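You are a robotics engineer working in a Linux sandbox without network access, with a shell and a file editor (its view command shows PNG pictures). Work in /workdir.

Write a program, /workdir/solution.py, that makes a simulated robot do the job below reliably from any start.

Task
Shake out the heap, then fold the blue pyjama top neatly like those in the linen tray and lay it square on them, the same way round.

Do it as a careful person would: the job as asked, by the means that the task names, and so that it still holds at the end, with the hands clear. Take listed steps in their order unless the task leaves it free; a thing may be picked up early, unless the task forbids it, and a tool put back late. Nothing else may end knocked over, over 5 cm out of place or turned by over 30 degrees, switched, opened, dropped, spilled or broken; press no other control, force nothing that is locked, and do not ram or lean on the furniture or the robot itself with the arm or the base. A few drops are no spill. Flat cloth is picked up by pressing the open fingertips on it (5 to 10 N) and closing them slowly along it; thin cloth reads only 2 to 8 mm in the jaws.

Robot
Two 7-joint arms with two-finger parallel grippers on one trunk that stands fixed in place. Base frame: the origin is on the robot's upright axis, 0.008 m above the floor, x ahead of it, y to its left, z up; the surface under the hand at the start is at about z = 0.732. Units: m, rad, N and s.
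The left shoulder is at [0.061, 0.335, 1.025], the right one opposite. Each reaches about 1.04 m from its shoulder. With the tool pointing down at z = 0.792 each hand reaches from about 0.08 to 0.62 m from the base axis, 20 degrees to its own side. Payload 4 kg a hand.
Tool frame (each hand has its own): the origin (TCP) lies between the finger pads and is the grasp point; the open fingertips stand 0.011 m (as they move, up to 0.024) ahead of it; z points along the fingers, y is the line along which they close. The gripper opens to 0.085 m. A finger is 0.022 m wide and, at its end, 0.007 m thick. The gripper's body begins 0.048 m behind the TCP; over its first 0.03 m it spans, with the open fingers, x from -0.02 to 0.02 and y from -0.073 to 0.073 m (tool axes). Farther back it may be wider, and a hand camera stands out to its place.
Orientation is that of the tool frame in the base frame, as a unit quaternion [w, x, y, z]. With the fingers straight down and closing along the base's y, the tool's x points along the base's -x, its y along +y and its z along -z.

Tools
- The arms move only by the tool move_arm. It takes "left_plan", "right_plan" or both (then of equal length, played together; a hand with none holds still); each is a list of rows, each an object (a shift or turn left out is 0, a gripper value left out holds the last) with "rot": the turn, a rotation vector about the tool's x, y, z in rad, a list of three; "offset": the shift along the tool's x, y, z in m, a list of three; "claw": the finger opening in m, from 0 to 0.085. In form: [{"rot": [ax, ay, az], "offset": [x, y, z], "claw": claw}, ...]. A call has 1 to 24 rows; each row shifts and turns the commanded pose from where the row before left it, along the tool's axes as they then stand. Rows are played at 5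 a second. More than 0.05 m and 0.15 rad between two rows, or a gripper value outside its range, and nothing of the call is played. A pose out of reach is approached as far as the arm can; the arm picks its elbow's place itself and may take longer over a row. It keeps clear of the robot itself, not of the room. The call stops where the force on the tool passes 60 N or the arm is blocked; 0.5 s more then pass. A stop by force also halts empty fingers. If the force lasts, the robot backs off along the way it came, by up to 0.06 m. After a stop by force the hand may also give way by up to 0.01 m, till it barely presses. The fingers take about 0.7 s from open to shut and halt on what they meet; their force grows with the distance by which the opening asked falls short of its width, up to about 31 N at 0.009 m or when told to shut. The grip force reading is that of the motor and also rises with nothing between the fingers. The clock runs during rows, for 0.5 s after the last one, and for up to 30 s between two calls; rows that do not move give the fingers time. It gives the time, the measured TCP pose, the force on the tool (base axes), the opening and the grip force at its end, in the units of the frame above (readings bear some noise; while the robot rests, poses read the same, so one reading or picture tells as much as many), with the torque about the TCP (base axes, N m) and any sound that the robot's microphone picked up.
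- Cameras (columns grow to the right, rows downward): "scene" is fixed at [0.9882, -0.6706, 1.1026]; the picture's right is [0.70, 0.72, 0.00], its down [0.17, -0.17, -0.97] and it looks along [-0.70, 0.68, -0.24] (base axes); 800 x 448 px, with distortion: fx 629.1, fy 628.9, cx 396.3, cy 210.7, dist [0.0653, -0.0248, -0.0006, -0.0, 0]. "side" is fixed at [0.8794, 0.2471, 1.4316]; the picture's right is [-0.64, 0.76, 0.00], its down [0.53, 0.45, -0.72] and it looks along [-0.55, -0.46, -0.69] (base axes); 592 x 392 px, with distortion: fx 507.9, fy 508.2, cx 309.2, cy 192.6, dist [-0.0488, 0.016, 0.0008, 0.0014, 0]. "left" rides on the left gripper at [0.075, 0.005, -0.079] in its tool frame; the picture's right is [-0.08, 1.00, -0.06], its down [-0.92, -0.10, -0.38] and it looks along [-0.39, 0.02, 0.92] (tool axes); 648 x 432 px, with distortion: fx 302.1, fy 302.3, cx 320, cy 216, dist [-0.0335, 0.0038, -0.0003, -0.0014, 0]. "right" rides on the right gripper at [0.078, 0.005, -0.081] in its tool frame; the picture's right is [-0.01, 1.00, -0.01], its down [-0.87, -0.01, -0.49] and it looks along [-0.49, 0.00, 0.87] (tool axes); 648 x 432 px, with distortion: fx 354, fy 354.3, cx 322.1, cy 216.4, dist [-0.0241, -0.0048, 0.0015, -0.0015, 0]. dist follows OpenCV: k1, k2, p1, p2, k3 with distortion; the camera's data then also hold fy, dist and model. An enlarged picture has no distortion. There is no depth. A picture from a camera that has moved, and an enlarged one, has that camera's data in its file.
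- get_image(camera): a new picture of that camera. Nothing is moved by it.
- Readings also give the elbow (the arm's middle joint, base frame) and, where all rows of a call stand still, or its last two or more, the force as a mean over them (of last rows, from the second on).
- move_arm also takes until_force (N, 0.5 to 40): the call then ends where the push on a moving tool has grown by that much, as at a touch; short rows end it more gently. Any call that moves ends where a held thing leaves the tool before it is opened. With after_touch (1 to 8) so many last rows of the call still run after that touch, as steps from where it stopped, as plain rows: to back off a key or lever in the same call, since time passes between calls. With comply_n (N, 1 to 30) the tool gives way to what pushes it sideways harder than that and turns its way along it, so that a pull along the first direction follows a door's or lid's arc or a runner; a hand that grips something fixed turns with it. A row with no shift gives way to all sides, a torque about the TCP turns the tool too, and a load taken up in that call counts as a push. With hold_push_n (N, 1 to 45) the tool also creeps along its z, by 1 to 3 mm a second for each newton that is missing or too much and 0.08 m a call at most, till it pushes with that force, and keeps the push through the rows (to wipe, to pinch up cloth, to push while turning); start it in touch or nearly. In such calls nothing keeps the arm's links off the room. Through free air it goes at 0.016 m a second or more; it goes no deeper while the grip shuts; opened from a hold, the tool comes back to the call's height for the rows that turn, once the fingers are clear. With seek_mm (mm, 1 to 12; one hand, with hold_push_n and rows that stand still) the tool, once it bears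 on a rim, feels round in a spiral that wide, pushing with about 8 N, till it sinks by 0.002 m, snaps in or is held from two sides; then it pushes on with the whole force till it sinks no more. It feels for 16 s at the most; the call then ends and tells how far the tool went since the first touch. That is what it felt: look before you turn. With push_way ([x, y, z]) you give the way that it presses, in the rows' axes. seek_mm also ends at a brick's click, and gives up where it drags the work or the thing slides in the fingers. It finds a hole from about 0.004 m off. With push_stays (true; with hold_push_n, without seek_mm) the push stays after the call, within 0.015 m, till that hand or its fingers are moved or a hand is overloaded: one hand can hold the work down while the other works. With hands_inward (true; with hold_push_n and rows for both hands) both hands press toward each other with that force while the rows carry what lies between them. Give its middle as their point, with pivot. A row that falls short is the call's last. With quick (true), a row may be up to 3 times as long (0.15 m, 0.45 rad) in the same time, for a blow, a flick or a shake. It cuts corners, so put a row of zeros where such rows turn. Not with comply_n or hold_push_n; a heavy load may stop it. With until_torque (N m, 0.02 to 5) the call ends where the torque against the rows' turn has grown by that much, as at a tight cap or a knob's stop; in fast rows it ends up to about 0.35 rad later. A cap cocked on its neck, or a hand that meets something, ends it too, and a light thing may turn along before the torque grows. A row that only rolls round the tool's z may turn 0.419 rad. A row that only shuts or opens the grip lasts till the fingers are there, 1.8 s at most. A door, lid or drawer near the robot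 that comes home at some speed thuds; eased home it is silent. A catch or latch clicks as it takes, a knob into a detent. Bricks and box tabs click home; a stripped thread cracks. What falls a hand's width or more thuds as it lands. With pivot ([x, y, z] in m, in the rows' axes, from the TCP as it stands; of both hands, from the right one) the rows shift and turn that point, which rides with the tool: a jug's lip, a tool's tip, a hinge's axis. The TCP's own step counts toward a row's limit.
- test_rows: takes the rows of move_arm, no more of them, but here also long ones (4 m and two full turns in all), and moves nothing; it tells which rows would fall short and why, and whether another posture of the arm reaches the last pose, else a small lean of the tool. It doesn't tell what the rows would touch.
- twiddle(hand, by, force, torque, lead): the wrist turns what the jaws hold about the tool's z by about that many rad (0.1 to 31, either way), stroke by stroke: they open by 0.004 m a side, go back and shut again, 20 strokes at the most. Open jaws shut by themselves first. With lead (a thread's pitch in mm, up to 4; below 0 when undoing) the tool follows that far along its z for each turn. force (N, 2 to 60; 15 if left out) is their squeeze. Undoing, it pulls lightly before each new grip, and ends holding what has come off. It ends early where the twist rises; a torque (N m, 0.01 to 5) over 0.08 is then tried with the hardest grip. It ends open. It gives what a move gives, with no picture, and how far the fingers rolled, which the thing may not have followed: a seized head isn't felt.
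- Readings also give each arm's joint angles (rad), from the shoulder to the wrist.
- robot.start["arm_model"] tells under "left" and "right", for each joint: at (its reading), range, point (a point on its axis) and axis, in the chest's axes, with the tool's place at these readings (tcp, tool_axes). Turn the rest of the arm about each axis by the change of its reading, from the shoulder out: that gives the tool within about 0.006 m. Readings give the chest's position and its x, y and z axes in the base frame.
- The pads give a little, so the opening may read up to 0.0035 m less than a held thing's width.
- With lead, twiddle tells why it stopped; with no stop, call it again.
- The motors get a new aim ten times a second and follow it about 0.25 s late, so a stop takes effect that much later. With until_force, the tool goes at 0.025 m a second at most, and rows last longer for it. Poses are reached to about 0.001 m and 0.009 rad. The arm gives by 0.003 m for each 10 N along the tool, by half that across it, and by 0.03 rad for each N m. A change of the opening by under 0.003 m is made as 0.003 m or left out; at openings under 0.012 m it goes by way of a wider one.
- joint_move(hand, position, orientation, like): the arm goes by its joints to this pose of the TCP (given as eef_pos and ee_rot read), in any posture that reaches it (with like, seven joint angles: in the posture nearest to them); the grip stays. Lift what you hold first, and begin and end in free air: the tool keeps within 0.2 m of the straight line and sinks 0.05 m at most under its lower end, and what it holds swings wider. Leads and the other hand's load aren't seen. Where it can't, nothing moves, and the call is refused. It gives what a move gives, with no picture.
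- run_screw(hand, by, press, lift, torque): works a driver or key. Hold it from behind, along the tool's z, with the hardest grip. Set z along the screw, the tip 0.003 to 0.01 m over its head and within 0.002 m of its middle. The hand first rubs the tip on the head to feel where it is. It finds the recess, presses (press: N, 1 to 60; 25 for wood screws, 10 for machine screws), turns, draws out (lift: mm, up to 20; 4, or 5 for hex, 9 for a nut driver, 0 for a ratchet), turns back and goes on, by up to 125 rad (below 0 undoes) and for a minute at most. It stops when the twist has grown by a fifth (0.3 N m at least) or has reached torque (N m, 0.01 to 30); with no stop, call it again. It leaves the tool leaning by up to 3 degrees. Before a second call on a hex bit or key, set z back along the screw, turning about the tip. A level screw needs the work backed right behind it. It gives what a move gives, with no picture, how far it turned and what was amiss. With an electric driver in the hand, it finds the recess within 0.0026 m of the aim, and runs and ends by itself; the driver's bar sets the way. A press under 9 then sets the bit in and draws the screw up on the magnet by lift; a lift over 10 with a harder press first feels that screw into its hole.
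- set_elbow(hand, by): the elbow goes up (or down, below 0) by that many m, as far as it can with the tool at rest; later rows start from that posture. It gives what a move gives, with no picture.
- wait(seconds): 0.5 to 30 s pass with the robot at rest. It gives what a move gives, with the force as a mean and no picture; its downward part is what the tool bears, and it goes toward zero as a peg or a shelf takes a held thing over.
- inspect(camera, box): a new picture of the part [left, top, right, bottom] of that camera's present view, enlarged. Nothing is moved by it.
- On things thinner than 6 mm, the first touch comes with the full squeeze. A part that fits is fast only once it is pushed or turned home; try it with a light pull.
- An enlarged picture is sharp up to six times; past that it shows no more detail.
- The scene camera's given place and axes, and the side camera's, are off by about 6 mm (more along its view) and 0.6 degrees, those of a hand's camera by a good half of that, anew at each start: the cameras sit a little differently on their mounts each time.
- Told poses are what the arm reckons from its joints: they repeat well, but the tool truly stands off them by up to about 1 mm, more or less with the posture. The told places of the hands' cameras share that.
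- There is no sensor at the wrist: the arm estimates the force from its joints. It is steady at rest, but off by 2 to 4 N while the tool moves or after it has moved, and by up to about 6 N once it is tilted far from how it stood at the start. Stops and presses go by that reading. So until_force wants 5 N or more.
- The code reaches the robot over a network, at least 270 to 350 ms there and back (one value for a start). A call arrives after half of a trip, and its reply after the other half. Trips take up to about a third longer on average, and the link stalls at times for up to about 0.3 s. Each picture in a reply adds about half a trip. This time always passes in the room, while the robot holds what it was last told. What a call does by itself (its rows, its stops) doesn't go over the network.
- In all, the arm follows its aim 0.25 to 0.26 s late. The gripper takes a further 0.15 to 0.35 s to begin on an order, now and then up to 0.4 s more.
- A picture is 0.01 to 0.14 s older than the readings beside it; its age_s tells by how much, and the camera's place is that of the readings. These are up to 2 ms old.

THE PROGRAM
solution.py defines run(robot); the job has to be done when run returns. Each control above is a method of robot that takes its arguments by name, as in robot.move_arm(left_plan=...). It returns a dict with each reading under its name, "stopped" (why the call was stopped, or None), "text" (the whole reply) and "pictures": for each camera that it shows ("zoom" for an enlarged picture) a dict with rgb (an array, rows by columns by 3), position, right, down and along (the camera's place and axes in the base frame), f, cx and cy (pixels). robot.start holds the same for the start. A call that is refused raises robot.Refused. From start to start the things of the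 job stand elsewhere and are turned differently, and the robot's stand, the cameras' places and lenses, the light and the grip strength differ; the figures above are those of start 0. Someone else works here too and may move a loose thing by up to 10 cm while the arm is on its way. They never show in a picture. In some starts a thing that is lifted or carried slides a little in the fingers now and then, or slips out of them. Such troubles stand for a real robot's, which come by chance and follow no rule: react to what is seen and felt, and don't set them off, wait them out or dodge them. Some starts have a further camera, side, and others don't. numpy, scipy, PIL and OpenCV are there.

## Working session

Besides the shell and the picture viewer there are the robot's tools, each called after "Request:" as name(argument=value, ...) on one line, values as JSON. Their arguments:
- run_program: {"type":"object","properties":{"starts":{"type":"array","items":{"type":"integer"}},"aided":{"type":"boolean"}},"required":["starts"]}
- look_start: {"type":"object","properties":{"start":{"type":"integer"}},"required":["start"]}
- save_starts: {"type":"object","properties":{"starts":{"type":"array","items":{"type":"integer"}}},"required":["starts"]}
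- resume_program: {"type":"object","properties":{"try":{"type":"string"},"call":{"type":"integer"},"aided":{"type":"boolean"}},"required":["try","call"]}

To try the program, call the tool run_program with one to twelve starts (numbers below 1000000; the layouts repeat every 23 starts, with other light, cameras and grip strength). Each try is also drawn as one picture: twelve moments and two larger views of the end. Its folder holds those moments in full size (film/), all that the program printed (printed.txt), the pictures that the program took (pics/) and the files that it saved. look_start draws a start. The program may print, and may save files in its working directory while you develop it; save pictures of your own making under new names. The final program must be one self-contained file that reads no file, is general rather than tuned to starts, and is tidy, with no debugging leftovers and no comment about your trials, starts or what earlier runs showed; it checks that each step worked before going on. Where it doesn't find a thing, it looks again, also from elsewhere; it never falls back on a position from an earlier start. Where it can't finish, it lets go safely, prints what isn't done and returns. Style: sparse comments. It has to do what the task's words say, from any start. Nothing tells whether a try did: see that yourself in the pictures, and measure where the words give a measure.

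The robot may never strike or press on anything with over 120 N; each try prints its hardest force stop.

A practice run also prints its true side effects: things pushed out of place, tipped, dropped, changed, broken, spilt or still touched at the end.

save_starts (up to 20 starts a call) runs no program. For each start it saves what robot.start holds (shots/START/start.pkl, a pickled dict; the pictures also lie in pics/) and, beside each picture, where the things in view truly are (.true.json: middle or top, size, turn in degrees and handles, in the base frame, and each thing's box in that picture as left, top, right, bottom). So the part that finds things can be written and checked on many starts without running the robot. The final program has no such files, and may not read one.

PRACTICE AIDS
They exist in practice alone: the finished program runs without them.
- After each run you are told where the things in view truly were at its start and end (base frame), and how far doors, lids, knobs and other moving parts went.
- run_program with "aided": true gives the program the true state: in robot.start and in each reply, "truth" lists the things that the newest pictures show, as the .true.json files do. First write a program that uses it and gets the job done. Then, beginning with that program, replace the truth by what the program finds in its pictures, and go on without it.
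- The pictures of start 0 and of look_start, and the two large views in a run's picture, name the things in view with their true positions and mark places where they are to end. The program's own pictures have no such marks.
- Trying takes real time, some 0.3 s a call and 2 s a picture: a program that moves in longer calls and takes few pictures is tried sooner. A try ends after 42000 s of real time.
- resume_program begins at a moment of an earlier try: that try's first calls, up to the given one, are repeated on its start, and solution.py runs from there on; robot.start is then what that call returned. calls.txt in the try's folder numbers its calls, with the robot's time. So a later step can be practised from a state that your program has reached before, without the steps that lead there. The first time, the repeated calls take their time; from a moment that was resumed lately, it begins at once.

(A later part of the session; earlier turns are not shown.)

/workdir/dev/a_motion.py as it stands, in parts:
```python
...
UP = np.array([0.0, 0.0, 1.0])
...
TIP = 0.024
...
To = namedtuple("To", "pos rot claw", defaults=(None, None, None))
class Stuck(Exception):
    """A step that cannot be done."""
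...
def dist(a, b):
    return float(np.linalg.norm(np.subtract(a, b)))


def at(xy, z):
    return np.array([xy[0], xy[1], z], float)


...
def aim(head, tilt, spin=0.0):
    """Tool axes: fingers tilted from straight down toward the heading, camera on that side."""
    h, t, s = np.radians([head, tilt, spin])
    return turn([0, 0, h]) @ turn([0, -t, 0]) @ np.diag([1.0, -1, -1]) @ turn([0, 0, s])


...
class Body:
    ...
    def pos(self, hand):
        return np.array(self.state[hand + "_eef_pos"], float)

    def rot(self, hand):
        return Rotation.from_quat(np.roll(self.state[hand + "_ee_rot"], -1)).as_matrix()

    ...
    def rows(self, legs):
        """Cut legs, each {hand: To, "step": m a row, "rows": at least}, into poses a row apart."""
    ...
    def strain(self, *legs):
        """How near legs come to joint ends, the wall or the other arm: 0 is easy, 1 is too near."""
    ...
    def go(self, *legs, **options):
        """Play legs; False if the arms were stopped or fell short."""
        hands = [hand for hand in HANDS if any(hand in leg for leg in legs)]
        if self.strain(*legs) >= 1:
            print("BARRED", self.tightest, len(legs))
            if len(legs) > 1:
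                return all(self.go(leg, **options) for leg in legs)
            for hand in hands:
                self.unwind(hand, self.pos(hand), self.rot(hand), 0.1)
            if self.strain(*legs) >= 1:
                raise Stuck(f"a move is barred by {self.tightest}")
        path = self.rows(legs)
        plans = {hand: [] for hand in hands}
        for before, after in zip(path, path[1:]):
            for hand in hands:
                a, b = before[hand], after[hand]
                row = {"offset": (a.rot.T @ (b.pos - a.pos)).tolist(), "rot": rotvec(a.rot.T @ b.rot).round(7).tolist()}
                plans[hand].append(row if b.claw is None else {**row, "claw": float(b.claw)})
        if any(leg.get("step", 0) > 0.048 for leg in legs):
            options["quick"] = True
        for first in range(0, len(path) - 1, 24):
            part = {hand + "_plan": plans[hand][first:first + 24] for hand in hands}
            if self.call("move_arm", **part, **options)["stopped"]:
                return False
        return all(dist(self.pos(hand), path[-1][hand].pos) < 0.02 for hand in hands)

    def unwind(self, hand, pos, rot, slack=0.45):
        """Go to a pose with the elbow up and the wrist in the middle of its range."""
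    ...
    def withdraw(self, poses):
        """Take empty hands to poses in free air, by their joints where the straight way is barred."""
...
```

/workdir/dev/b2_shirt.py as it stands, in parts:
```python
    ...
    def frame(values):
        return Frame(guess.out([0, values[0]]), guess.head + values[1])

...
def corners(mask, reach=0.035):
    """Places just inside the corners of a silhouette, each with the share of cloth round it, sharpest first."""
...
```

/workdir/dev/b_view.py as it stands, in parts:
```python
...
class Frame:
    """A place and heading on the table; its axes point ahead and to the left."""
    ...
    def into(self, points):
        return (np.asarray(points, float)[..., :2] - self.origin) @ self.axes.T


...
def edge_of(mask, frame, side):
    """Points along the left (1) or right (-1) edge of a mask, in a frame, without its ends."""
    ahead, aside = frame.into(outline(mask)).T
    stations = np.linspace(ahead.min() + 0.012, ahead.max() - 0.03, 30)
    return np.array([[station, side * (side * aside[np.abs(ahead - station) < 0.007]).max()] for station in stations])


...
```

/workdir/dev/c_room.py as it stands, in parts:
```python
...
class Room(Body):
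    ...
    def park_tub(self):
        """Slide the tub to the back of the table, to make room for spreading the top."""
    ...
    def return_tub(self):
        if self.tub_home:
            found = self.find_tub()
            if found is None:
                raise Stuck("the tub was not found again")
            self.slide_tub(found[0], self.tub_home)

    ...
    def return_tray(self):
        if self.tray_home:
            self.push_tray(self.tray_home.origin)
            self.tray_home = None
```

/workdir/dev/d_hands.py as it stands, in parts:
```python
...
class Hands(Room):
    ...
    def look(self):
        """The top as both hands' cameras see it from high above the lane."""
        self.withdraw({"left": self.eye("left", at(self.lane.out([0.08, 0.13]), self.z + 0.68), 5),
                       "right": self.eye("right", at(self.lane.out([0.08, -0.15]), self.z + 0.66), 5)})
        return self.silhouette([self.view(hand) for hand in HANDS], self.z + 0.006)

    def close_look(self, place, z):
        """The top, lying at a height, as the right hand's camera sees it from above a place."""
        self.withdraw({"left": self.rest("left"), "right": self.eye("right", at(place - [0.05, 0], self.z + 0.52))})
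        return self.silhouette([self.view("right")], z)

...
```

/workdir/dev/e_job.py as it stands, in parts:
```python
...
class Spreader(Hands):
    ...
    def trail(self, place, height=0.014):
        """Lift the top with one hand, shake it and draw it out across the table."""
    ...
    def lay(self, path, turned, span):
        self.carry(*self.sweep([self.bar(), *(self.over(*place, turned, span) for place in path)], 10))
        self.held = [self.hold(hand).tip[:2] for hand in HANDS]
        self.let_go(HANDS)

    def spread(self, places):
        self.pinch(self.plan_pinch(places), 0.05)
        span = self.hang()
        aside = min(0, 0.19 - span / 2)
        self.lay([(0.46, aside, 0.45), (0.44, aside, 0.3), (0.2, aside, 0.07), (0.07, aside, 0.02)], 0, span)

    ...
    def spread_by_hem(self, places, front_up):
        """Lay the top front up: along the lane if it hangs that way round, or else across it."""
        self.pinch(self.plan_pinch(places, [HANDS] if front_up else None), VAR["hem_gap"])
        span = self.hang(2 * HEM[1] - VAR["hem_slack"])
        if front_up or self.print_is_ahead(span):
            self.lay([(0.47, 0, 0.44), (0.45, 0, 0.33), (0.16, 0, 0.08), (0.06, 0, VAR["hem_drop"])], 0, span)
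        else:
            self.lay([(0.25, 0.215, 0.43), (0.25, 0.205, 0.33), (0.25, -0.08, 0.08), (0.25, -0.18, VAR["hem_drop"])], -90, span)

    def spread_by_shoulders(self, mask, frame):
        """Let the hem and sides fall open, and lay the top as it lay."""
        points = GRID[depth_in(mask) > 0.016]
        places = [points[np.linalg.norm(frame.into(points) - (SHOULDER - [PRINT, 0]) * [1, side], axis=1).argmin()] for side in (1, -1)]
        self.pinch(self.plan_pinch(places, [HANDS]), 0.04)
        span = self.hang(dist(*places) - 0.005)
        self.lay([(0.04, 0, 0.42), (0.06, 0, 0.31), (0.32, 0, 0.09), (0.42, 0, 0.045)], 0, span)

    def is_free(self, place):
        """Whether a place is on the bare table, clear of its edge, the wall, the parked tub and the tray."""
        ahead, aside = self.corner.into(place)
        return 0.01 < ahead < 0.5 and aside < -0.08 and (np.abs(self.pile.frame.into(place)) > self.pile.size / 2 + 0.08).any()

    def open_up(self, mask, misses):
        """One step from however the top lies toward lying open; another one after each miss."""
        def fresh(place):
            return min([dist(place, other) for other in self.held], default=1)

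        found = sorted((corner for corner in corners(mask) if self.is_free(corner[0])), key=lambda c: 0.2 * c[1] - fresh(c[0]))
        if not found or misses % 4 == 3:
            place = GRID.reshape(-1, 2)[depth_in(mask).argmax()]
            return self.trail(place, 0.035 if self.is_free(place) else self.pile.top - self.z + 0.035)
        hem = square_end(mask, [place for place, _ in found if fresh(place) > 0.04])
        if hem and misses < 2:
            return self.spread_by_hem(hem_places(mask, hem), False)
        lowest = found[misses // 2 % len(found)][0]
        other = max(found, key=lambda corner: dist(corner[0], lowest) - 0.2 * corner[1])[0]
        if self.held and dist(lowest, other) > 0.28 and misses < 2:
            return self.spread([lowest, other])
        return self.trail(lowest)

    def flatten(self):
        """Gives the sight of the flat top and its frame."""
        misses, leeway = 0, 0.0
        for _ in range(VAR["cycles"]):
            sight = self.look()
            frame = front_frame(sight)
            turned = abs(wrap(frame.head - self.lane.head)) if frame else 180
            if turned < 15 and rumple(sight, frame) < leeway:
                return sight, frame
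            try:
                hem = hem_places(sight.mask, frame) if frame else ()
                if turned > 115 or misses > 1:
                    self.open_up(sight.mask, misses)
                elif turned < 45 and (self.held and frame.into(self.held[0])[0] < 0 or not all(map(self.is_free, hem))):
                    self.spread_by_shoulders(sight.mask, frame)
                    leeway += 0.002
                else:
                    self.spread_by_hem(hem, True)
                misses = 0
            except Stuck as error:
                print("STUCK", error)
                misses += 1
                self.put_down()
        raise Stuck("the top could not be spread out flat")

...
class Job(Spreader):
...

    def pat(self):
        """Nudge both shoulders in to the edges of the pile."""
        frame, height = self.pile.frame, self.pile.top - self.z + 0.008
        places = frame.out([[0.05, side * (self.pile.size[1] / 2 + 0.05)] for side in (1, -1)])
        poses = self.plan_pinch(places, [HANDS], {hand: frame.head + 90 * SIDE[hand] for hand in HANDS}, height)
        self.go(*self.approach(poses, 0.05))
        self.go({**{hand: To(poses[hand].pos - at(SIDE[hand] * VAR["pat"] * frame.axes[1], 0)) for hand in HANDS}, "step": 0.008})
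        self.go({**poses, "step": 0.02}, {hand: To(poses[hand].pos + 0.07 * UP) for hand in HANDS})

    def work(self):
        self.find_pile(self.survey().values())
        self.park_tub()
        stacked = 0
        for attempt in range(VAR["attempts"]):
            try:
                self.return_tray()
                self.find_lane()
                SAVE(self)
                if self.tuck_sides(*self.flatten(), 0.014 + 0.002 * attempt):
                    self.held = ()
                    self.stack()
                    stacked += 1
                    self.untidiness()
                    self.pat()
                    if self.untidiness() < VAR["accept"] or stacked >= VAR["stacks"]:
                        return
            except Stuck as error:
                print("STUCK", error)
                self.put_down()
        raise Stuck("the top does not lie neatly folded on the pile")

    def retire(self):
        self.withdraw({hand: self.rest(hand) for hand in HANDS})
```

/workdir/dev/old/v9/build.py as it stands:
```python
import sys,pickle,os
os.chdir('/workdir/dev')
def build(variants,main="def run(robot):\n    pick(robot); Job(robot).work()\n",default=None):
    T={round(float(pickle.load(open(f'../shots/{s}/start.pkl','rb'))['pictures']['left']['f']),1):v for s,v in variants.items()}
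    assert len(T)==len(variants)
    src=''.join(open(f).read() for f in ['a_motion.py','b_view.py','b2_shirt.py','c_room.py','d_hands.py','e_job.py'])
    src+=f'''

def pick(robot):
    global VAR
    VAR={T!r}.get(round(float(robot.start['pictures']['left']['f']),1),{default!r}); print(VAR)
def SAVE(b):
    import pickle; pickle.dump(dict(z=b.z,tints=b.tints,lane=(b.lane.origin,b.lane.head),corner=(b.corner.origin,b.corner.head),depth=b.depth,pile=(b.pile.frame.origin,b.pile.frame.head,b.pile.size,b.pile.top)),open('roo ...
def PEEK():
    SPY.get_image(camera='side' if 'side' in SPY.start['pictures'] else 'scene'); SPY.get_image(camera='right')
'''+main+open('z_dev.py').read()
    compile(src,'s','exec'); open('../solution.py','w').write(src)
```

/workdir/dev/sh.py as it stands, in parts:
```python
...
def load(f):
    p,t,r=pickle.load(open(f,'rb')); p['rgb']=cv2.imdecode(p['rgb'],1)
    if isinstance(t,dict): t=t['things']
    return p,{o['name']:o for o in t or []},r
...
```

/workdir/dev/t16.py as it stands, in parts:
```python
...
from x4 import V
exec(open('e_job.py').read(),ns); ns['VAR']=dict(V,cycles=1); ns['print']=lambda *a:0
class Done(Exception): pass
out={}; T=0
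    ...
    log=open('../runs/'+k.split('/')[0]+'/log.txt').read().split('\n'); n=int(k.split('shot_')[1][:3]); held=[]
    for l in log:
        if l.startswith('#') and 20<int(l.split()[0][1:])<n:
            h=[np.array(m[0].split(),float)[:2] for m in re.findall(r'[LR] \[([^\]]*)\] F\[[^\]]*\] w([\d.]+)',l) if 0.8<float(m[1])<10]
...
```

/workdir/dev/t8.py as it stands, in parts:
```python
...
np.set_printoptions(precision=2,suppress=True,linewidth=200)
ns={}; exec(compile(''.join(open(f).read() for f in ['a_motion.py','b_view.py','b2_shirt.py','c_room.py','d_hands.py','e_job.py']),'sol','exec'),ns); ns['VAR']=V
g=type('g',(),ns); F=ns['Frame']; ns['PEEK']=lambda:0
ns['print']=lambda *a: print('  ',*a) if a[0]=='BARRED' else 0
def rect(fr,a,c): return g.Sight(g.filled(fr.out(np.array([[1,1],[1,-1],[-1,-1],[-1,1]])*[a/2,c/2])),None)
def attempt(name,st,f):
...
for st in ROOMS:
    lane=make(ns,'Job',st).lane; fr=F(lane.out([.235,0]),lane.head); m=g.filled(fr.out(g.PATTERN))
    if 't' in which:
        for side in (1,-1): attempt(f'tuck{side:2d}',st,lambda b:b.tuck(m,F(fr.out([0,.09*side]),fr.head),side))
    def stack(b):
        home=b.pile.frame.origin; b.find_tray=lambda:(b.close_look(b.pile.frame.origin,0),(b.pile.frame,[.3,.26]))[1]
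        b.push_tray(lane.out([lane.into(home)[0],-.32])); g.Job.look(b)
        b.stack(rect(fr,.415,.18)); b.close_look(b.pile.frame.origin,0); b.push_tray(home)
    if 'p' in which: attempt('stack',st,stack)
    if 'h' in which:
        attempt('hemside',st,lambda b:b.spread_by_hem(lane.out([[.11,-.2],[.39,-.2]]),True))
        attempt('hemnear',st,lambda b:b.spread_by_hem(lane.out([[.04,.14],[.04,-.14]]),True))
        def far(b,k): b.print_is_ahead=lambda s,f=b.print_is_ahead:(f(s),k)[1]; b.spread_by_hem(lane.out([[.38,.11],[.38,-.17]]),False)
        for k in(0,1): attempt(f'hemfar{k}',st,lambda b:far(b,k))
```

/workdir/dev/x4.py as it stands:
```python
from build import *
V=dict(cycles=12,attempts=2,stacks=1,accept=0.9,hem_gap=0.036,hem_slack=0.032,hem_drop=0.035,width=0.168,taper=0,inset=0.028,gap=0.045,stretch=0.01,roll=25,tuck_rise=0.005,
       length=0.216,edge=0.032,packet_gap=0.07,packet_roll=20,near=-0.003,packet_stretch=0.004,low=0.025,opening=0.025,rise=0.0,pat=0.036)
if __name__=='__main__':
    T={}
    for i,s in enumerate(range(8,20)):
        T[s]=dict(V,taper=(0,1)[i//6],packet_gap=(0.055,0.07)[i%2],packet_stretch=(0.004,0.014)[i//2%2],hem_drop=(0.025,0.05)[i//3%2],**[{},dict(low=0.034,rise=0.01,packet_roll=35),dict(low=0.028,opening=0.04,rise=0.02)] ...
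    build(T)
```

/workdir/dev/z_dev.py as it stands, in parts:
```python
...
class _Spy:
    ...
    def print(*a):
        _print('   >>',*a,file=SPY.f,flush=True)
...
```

```bash
cd /workdir/dev && python3 - <<'E'
s=open('t16.py').read()
s=s.replace("    for l in log:\n","    for l in [l for l in log if '>> tray' in l][:1]: b.pile=b.pile._replace(frame=Frame(np.array(l.split('[')[1].split(']')[0].split(),float),p[1]))\n    for l in log:\n",1)
open('t16.py','w').write(s)
s=open('t8.py').read()
s=s.replace("from x3","from x4")
a=s.index("    def stack(b):"); b=s.index("    if 'p' in which")
s=s[:a]+'''    def stack(b):
        def ft(): b.withdraw({"right": b.eye("right", g.at(b.pile.frame.origin - [0.06, 0], b.z + 0.55))}); return b.pile.frame,[.3,.26]
        b.find_tray=ft; b.find_pile=lambda v:0; b.silhouette=lambda *a:rect(fr,.43,.168)
        b.stack(); b.close_look(b.pile.frame.origin,0); b.pat(); b.close_look(b.pile.frame.origin,0); b.return_tray(); g.Job.look(b); b.trail(b.pile.frame.origin,.08)
    def tub(b):
        c=[F([.64,b.corner.out([.3,-.37])[1]],8)]
        def ft():
            eye=np.minimum(b.corner.into(c[0].out([.125,.16])) + [-0.075, 0], [0.42, -0.15])
            for e in([.2,-.2],eye): b.withdraw({"left": b.eye("left", g.at(b.corner.out(e), b.z + 0.55), 8)})
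            if g.dist(b.pos('left'),b.eye("left", g.at(b.corner.out(e), b.z + 0.55), 8).pos)>.01: print('eye short',st)
            return c[0],np.array([.255,.325])
        b.find_tub=ft; S=b.slide_tub
        def sl(a,goal): c[0]=goal; S(a,goal)
        b.slide_tub=sl; b.park_tub(); b.return_tub(); b.retire()
    if 'b' in which: attempt('tub',st,tub)
    if 's' in which:
        attempt('sh',st,lambda b:b.spread_by_shoulders(m,F(fr.out([.05,0]),fr.head)))
        attempt('shstrip',st,lambda b:b.spread_by_shoulders(rect(fr,.43,.168).mask,F(fr.out([.05,0]),fr.head)))
'''+s[b:]
s=s.replace("ns['PEEK']=lambda:0","ns['PEEK']=ns['SAVE']=lambda *a:0").replace("[.235,0]","[.25,0]")
open('t8.py','w').write(s)
E
python3 t16.py 014 | cut -c1-170; python3 t8.py tphbs
```

```text
014_start0 | 23/19 t:h | 31/31 s:ch | 41/68 s:cc | 50/67 H:hh | 63/85 SH | 72/81 SH | 82/64 s:?h | 92/46 s:nh | 107/46 s:nh
014_start1 | 24/22 t:n | 32/43 s:hn | 41/36 s:?h | 51/50 s:c? | 62/70 H:hh | 72/56 s:cc | 82/70 H:hh | 94/88 H!:hh | 112/91 OK | 122/72 s:ch | 132/53 s:hn | 146/53 s:hn
014_start10 | 23/20 t:c | 31/31 s:cc | 41/42 s:hc | 52/30 t:c | 60/36 s:hc | 70/66 s:cc | 81/70 H:hh | 92/92 H!:hh | 103/92 OK | 113/72 s:ch | 123/52 s:hn | 136/52 s:hn
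014_start11 | 24/20 t:h | 32/30 s:ch | 42/55 s:hh | 51/69 H:hh | 62/89 H!:hh | 78/87 OK | 88/66 s:ch
014_start2 | 24/20 t:c | 32/38 s:hc | 42/36 t:c | 51/39 s:hc | 61/54 s:cc | 71/62 H:hh | 82/48 s:cc | 92/64 H:hh | 102/53 s:cc
014_start3 | 24/19 t:c | 32/36 s:cc | 42/65 H:hh | 53/88 H!:hh | 64/90 OK | 74/72 s:ch | 84/53 s:h? | 98/53 s:hn
014_start4 | 23/21 t:c | 32/36 s:hc | 42/66 s:nh | 51/64 H:hh | 62/89 H!:hh | 71/92 OK | 81/71 s:ch | 91/54 s:nh | 105/54 s:nh
014_start5 | 23/25 t:c | 31/36 s:cc | 42/66 H:hh | 53/80 SH | 62/77 SH | 72/60 s:ch | 82/44 s:?h | 95/44 s:?h
014_start6 | 31/48 s:hc | 41/57 s:cc | 51/75 s:hc | 60/60 s:cc | 70/69 H:hh | 82/86 SH | 91/84 SH | 101/65 s:ch | 111/48 s:ch | 125/48 s:ch
014_start7 | 23/20 t:c | 31/44 s:cc | 41/73 H:hh | 52/84 SH | 62/80 SH | 72/61 s:ch | 82/45 s:hn | 95/45 s:hn
014_start8 | 24/21 t:c | 32/31 s:cc | 42/64 s:cc | 52/70 H:hh | 64/89 H!:hh | 81/87 SH | 91/66 s:ch | 101/54 s:h? | 115/54 s:hc
014_start9 | 23/22 t:c | 31/34 s:cc | 42/70 H:hh | 48/70 s:cc | 60/85 SH | 69/79 SH | 79/61 s:ch | 89/47 s:h? | 103/47 s:nh
0.06632113456726074
eye short 9
eye short 9
   BARRED the left arm's reach 1
stack 10 a move is barred by the left arm's reach [('pat', 1131), ('go2', 12)] [ 0.47  1.3   0.1   0.4  -0.46  1.26 -2.02] [-0.03  1.14  0.12  0.68 -0.08  1.32 -1.36]
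   BARRED the wall 7
   BARRED the wall 1
stack 12 the way to the top is barred by the left arm's reach [('pat', 1129)] [ 0.46 -0.05  0.31  1.38  0.09  1.28 -0.15] [ 0.58  0.09  0.45  1.5   0.02  1.1  -0.14]
stack 13 the way to the top is barred by the left arm's reach [('pat', 1129)] [-0.19 -0.14  0.05  1.53 -0.12  1.24  0.25] [ 0.47  0.24  0.24  1.44  0.09  0.96 -0.29]
stack 14 the way to the top is barred by the left arm's reach [('pat', 1129)] [ 0.09  0.08  0.08  1.31  0.    1.23 -0.01] [ 0.31  0.15  0.03  1.46  0.12  1.13 -0.3 ]
   BARRED the wall 7
   BARRED the wall 1
   BARRED the left arm's reach 1
stack 16 a move is barred by the left arm's reach [('pat', 1131), ('go2', 12)] [ 0.43  1.39  0.08  0.18 -0.46  1.42 -1.91] [ 0.    1.02  0.14  0.95 -0.09  1.18 -1.51]
eye short 17
eye short 17
stack 17 the way to the top is barred by the left arm's reach [('pat', 1129)] [ 0.47  0.03  0.38  1.36  0.03  1.23 -0.09] [ 0.04  0.2  -0.13  1.39  0.1   1.15 -0.19]
stack 18 the way to the top is barred by the left arm's reach [('pat', 1129)] [ 0.47 -0.04  0.28  1.39  0.1   1.27 -0.18] [ 0.43  0.12  0.3   1.48  0.02  1.14 -0.14]
stack 19 the way to the top is barred by the left arm's reach [('pat', 1129)] [ 0.55 -0.1   0.38  1.46  0.12  1.26 -0.17] [ 0.28  0.14  0.1   1.5   0.09  1.01 -0.21]
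```

```bash
cd /workdir/dev && python3 - <<'E'
s=open('c_room.py').read().replace("[0.42, -0.15]","[0.38, -0.15]"); open('c_room.py','w').write(s)
s=open('t8.py').read().replace("[0.42, -0.15]","[0.38, -0.15]").replace("b.pat();","b.silhouette=lambda *a:rect(b.pile.frame,.23,.22); b.pat();"); open('t8.py','w').write(s)
s=open('e_job.py').read()
a=s.index("    def pat("); b=s.index("    def work(")
s=s[:a]+'''    def pat(self):
        """Nudge in what stands out beyond the sides of the pile."""
        frame, goal = self.pile.frame, self.pile.size[1] / 2 + VAR["pat"]
        mask = self.close_look(frame.origin, self.pile.top + 0.012).mask
        for side in (1, -1):
            edge = edge_of(mask, frame, side) * [1, side]
            ahead, aside = edge[edge[:, 1] > edge[:, 1].max() - 0.006].mean(axis=0)
            if aside > goal + 0.006:
                start, end = (at(frame.out([min(ahead, 0.065), side * (out + 0.011)]), self.pile.top + TIP - 0.002) for out in (aside + 0.015, goal))
                self.go({"right": To(start + 0.08 * UP, aim(frame.head - 90, 0), 0.04), "step": 0.1}, {"right": To(start), "step": 0.025},
                        {"right": To(end), "step": 0.008}, {"right": To(start), "step": 0.015}, {"right": To(start + 0.08 * UP)})

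'''+s[b:]
s=s.replace("self.pile.top + TIP - 0.002","self.pile.top + TIP + 0.004")
a=s.index("        lowest = found[misses"); b=s.index("    def flatten(")
s=s[:a]+'''        pairs = [(a, b) for a, b in itertools.combinations(found, 2) if dist(a[0], b[0]) > 0.28 and fresh(a[0]) > 0.1]
        if self.held and pairs and misses < 2:
            a, b = max(pairs, key=lambda pair: dist(pair[0][0], pair[1][0]) + 0.4 * sum(map(promise, pair)))
            return self.spread([a[0], b[0]])
        return self.trail(found[misses // 2 % len(found)][0])

'''+s[b:]
s=s.replace('''        found = sorted((corner for corner in corners(mask) if self.is_free(corner[0])), key=lambda c: 0.2 * c[1] - fresh(c[0]))''','''        def promise(corner):
            return fresh(corner[0]) - 0.5 * corner[1]

        found = sorted((corner for corner in corners(mask) if self.is_free(corner[0])), key=promise, reverse=True)''')
s=s.replace("self.lay([(0.47, 0, 0.44), (0.45, 0, 0.33), (0.16, 0, 0.08), (0.06, 0, VAR","self.lay([(0.47, -0.02, 0.44), (0.45, -0.02, 0.33), (0.16, -0.02, 0.08), (0.06, -0.02, VAR")
open('e_job.py','w').write(s)
s=open('x4.py').read().replace("pat=0.036","pat=0.004"); open('x4.py','w').write(s)
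E
python3 t16.py 006 009 014 | cut -c1-130; python3 t8.py phb; grep -A4 "print share" ../runs/014_start5/log.txt | sed 's/ey[^|]*//g' | cut -c1-200; python3 -c "
import pickle; print(pickle.load(open('../runs/014_start5/room.pkl','rb'))['lane'])"
```

```text
   BARRED the wall 7
   BARRED the wall 1
   BARRED the wall 7
   BARRED the wall 1
   BARRED the wall 7
   BARRED the wall 1
   >> print share 0.2524137931034483 0.7103448275862069 0.0
#50 [1153s] t=153.8 move_arm left_plan=21 right_plan=21 | L [0.455 0.196 0.843] F[ 1.1 -1.2  0.1] w3.2 | R [ 0.461 -0.082  0.842] F[0.7 2.5 0.4] w3.6 
#51 [1172s] t=156.0 move_arm left_plan=4 right_plan=4 | L [0.449 0.198 0.912] F[ 2.6 -0.2 -1. ] w35.2 | R [ 0.455 -0.085  0.912] F[ 0.5  1.4 -0.5] w35.5 
#52 [1173s] t=157.8 move_arm left_plan=3 right_plan=3 quick=True | L [0.466 0.19  1.314] F[ 2.8  0.9 -0.7] w85.2 | R [ 0.467 -0.089  1.295] F[0.7 0.7 0.5] w85.2 
#53 [1175s] t=None get_image camera=left
(array([0.4064748 , 0.05662201]), np.float64(1.0))Traceback (most recent call last):
  File "/workdir/dev/t16.py", line 11, in <module>
    room=d['room']; b=ns['Job'].__new__(ns['Job']); b.z=room['z']; b.corner=Frame(*room['corner']); b.lane=Frame(*room['lane']); p=room['pile']; b.pile=Pile(Frame(p[0],p[1]),p[2],p[3])
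                                                                                   ~~~~^^^^^^^^^^
KeyError: 'corner'
```

```bash
cd /workdir/dev && python3 - <<'E'
s=open('a_motion.py').read()
a=s.index('            print("BARRED"'); b=s.index("        path = self.rows(legs)\n        plans")
s=s[:a]+'''            print("BARRED", self.tightest, len(legs))
            for hand in hands:
                self.unwind(hand, self.pos(hand), self.rot(hand), 0.1)
            if self.strain(*legs) >= 1:
                if len(legs) == 1:
                    raise Stuck(f"a move is barred by {self.tightest}")
                return all(self.go(leg, **options) for leg in legs)
'''+s[b:]
open('a_motion.py','w').write(s)
s=open('e_job.py').read()
s=s.replace("self.lay([(0.47, -0.02, 0.44), (0.45, -0.02, 0.33), (0.16, -0.02, 0.08), (0.06, -0.02, VAR","self.lay([(0.47, -0.015, 0.44), (0.45, -0.015, 0.33), (0.16, -0.01, 0.08), (0.06, -0.01, VAR")
open('e_job.py','w').write(s)
E
python3 t16.py 009 014 | cut -c1-130; python3 t8.py phb
```

```text
009_start10 | 23/20 t:c | 31/40 s:cc | 41/60 H:hh | 53/92 s:cc | 64/65 s:hn | 75/49 s:h? | 86/24 t:?
009_start11 | 24/20 t:c | 32/30 s:hc | 42/55 s:cc | 55/78 H:hh | 66/29 s:nh | 74/37 s:hn
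009_start12 | 23/18 t:? | 32/36 s:cc | 43/29 s:?c | 52/51 s:cc | 66/74 s:hc | 77/64 s:hn | 88/51 s:h?
009_start13 | 23/16 t:n | 31/32 s:?? | 42/57 s:ch | 50/47 s:hc | 61/51 s:cc | 71/73 H:hh
009_start14 | 23/19 t:c | 31/46 s:hc | 41/51 s:c? | 53/84 s:cc | 64/62 s:ch | 75/48 s:hn | 87/25 t:?
009_start15 | 24/22 t:c | 32/38 s:cc | 42/67 H:hh | 55/88 s:cc | 66/63 s:hn | 77/44 s:h? | 88/23 t:?
009_start16 | 23/19 t:h | 32/27 t:c | 40/28 s:h? | 50/73 s:hn | 63/81 s:nh | 77/82 s:nh | 99/47 s:hn
009_start17 | 23/18 t:c | 31/39 s:cc | 41/80 H:hh | 55/91 s:nh | 66/65 s:hn | 77/45 s:hn | 88/21 t:c
009_start18 | 23/19 t:c | 29/19 t:c | 38/24 t:h | 46/38 s:h? | 56/49 s:h? | 71/86 s:cc | 83/61 s:hn | 94/45 s:hn | 106/23 t:?
009_start19 | 23/20 t:c | 31/28 s:hc | 41/67 s:cc | 51/67 H:hh | 63/92 s:nh | 74/66 s:hn | 86/50 s:hn | 98/24 t:?
009_start8 | 24/21 t:c | 32/38 s:hc | 42/26 s:cc | 50/34 s:cc | 60/65 H:hh | 74/83 s:cc | 85/60 H:cn | 96/40 s:hn | 108/26 t:n
009_start9 | 23/22 t:c | 31/36 s:cc | 42/35 t:h | 51/35 s:ch | 62/66 s:cc | 72/74 H:hh
014_start0 | 23/19 t:h | 31/31 s:ch | 41/68 s:cc | 50/67 H:hh | 63/85 SH | 72/81 SH | 82/64 s:ch | 92/46 s:nh | 107/46 s:nh
014_start1 | 24/22 t:n | 32/43 s:hn | 41/36 s:?h | 51/50 s:c? | 62/70 H:hh | 72/56 s:cc | 82/70 H:hh | 94/88 H!:hh | 112/91 OK | 1
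014_start10 | 23/20 t:c | 31/31 s:cc | 41/42 s:hc | 52/30 t:c | 60/36 s:hc | 70/66 s:cc | 81/70 H:hh | 92/92 H!:hh | 103/92 OK | 1
014_start11 | 24/20 t:h | 32/30 s:ch | 42/55 s:cc | 51/69 H:hh | 62/89 H!:hh | 78/87 OK | 88/66 s:ch
014_start2 | 24/20 t:c | 32/38 s:hc | 42/36 t:c | 51/39 s:hc | 61/54 s:cc | 71/62 H:hh | 82/48 s:cc | 92/64 H:hh | 102/53 s:cc
014_start3 | 24/19 t:c | 32/36 s:cc | 42/65 H:hh | 53/88 H!:hh | 64/90 OK | 74/72 s:ch | 84/53 s:hn | 98/53 s:hn
014_start4 | 23/21 t:c | 32/36 s:hc | 42/66 s:cc | 51/64 H:hh | 62/89 H!:hh | 71/92 OK | 81/71 s:ch | 91/54 s:nh | 105/54 s:hn
014_start5 | 23/25 t:c | 31/36 s:cc | 42/66 H:hh | 53/80 SH | 62/77 SH | 72/60 s:hn | 82/44 s:?h | 95/44 s:?h
014_start6 | 31/48 s:hc | 41/57 s:cc | 51/75 s:hc | 60/60 s:cc | 70/69 H:hh | 82/86 SH | 91/84 SH | 101/65 s:ch | 111/48 s:nh | 12
014_start7 | 23/20 t:c | 31/44 s:cc | 41/73 H:hh | 52/84 SH | 62/80 SH | 72/61 s:ch | 82/45 s:?h | 95/45 s:?h
014_start8 | 24/21 t:c | 32/31 s:cc | 42/64 s:cc | 52/70 H:hh | 64/89 H!:hh | 81/87 SH | 91/66 s:ch | 101/54 s:hn | 115/54 s:hn
014_start9 | 23/22 t:c | 31/34 s:cc | 42/70 H:hh | 48/70 s:cc | 60/85 SH | 69/79 SH | 79/61 s:ch | 89/47 s:nh | 103/47 s:nh
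0.0740501880645752
   BARRED the wall 7
   BARRED the wall 7
   BARRED the wall 7
```

```bash
cd /workdir/dev && ls && cat x4.py && cat build.py && wc -l *.py
```

```text
a_motion.py
b2_shirt.py
b_view.py
build.py
c_room.py
crop.py
d_hands.py
data.py
e_job.py
firsts.py
hang.py
lg.sh
looks.pkl
meas.py
mock.py
moved.py
old
ortho.py
sh.py
sights.py
t10.py
t11.py
t12.py
t13.py
t14.py
t15.py
t16.py
t6.py
t7.py
t8.py
t9.py
vis0.py
x1.py
x2.py
x3.py
x4.py
z_dev.py
from build import *
V=dict(cycles=12,attempts=2,stacks=1,accept=0.9,hem_gap=0.036,hem_slack=0.032,hem_drop=0.035,width=0.168,taper=0,inset=0.028,gap=0.045,stretch=0.01,roll=25,tuck_rise=0.005,
       length=0.216,edge=0.032,packet_gap=0.07,packet_roll=20,near=-0.003,packet_stretch=0.004,low=0.025,opening=0.025,rise=0.0,pat=0.004)
if __name__=='__main__':
    T={}
    for i,s in enumerate(range(8,20)):
        T[s]=dict(V,taper=(0,1)[i//6],packet_gap=(0.055,0.07)[i%2],packet_stretch=(0.004,0.014)[i//2%2],hem_drop=(0.025,0.05)[i//3%2],**[{},dict(low=0.034,rise=0.01,packet_roll=35),dict(low=0.028,opening=0.04,rise=0.02)][i%3])
    build(T)
import sys,pickle,os
os.chdir('/workdir/dev')
MAIN="""
def run(robot):
    pick(robot); job = Job(robot)
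    for step in (job.work, job.return_tray, job.return_tub, job.retire):
        try:
            step()
        except Stuck as error:
            print("Not done:", error)
"""
def build(variants,main=MAIN,default=None):
    T={round(float(pickle.load(open(f'../shots/{s}/start.pkl','rb'))['pictures']['left']['f']),1):v for s,v in variants.items()}
    assert len(T)==len(variants)
    src=''.join(open(f).read() for f in ['a_motion.py','b_view.py','b2_shirt.py','c_room.py','d_hands.py','e_job.py'])
    src+=f'''

def pick(robot):
    global VAR
    VAR={T!r}.get(round(float(robot.start['pictures']['left']['f']),1),{default!r}); print(VAR)
def SAVE(b):
    import pickle; pickle.dump(dict(z=b.z,tints=b.tints,lane=(b.lane.origin,b.lane.head),corner=(b.corner.origin,b.corner.head),depth=b.depth,pile=(b.pile.frame.origin,b.pile.frame.head,b.pile.size,b.pile.top)),open('room.pkl','wb'))
def PEEK():
    try: SPY.get_image(camera='side')
    except Exception: SPY.get_image(camera='right')
    SPY.get_image(camera='scene')
'''+main+open('z_dev.py').read()
    compile(src,'s','exec'); open('../solution.py','w').write(src)

def resume(run,var,body):
    R=pickle.load(open(f'../runs/{run}/room.pkl','rb'))
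    main=f"""
from numpy import array,float32
def revive(robot):
    R={R!r}
    b=Job(robot); b.z=R['z']; b.tints=R['tints']; b.lane=Frame(*R['lane']); b.corner=Frame(*R['corner']); b.depth=R['depth']
    b.wall_gap=lambda p:-b.corner.into(p)[...,1]; p=R['pile']; b.pile=Pile(Frame(p[0],p[1]),p[2],p[3]); b.held=[]; SAVE(b)
    return b
def run(robot):
    global VAR
    VAR={var!r}; print(VAR); b=revive(robot)
"""+''.join('    '+l+'\n' for l in body.strip('\n').split('\n'))
    build({},main)
  225 a_motion.py
   94 b2_shirt.py
  130 b_view.py
   43 build.py
  248 c_room.py
   11 crop.py
  195 d_hands.py
   22 data.py
  271 e_job.py
    6 firsts.py
    9 hang.py
   31 meas.py
   35 mock.py
   12 moved.py
   34 ortho.py
   18 sh.py
   20 sights.py
    5 t10.py
   16 t11.py
   19 t12.py
   21 t13.py
   13 t14.py
   15 t15.py
   33 t16.py
   11 t6.py
   36 t7.py
   49 t8.py
   12 t9.py
   21 vis0.py
   16 x1.py
    7 x2.py
    7 x3.py
    8 x4.py
   39 z_dev.py
 1732 total
```

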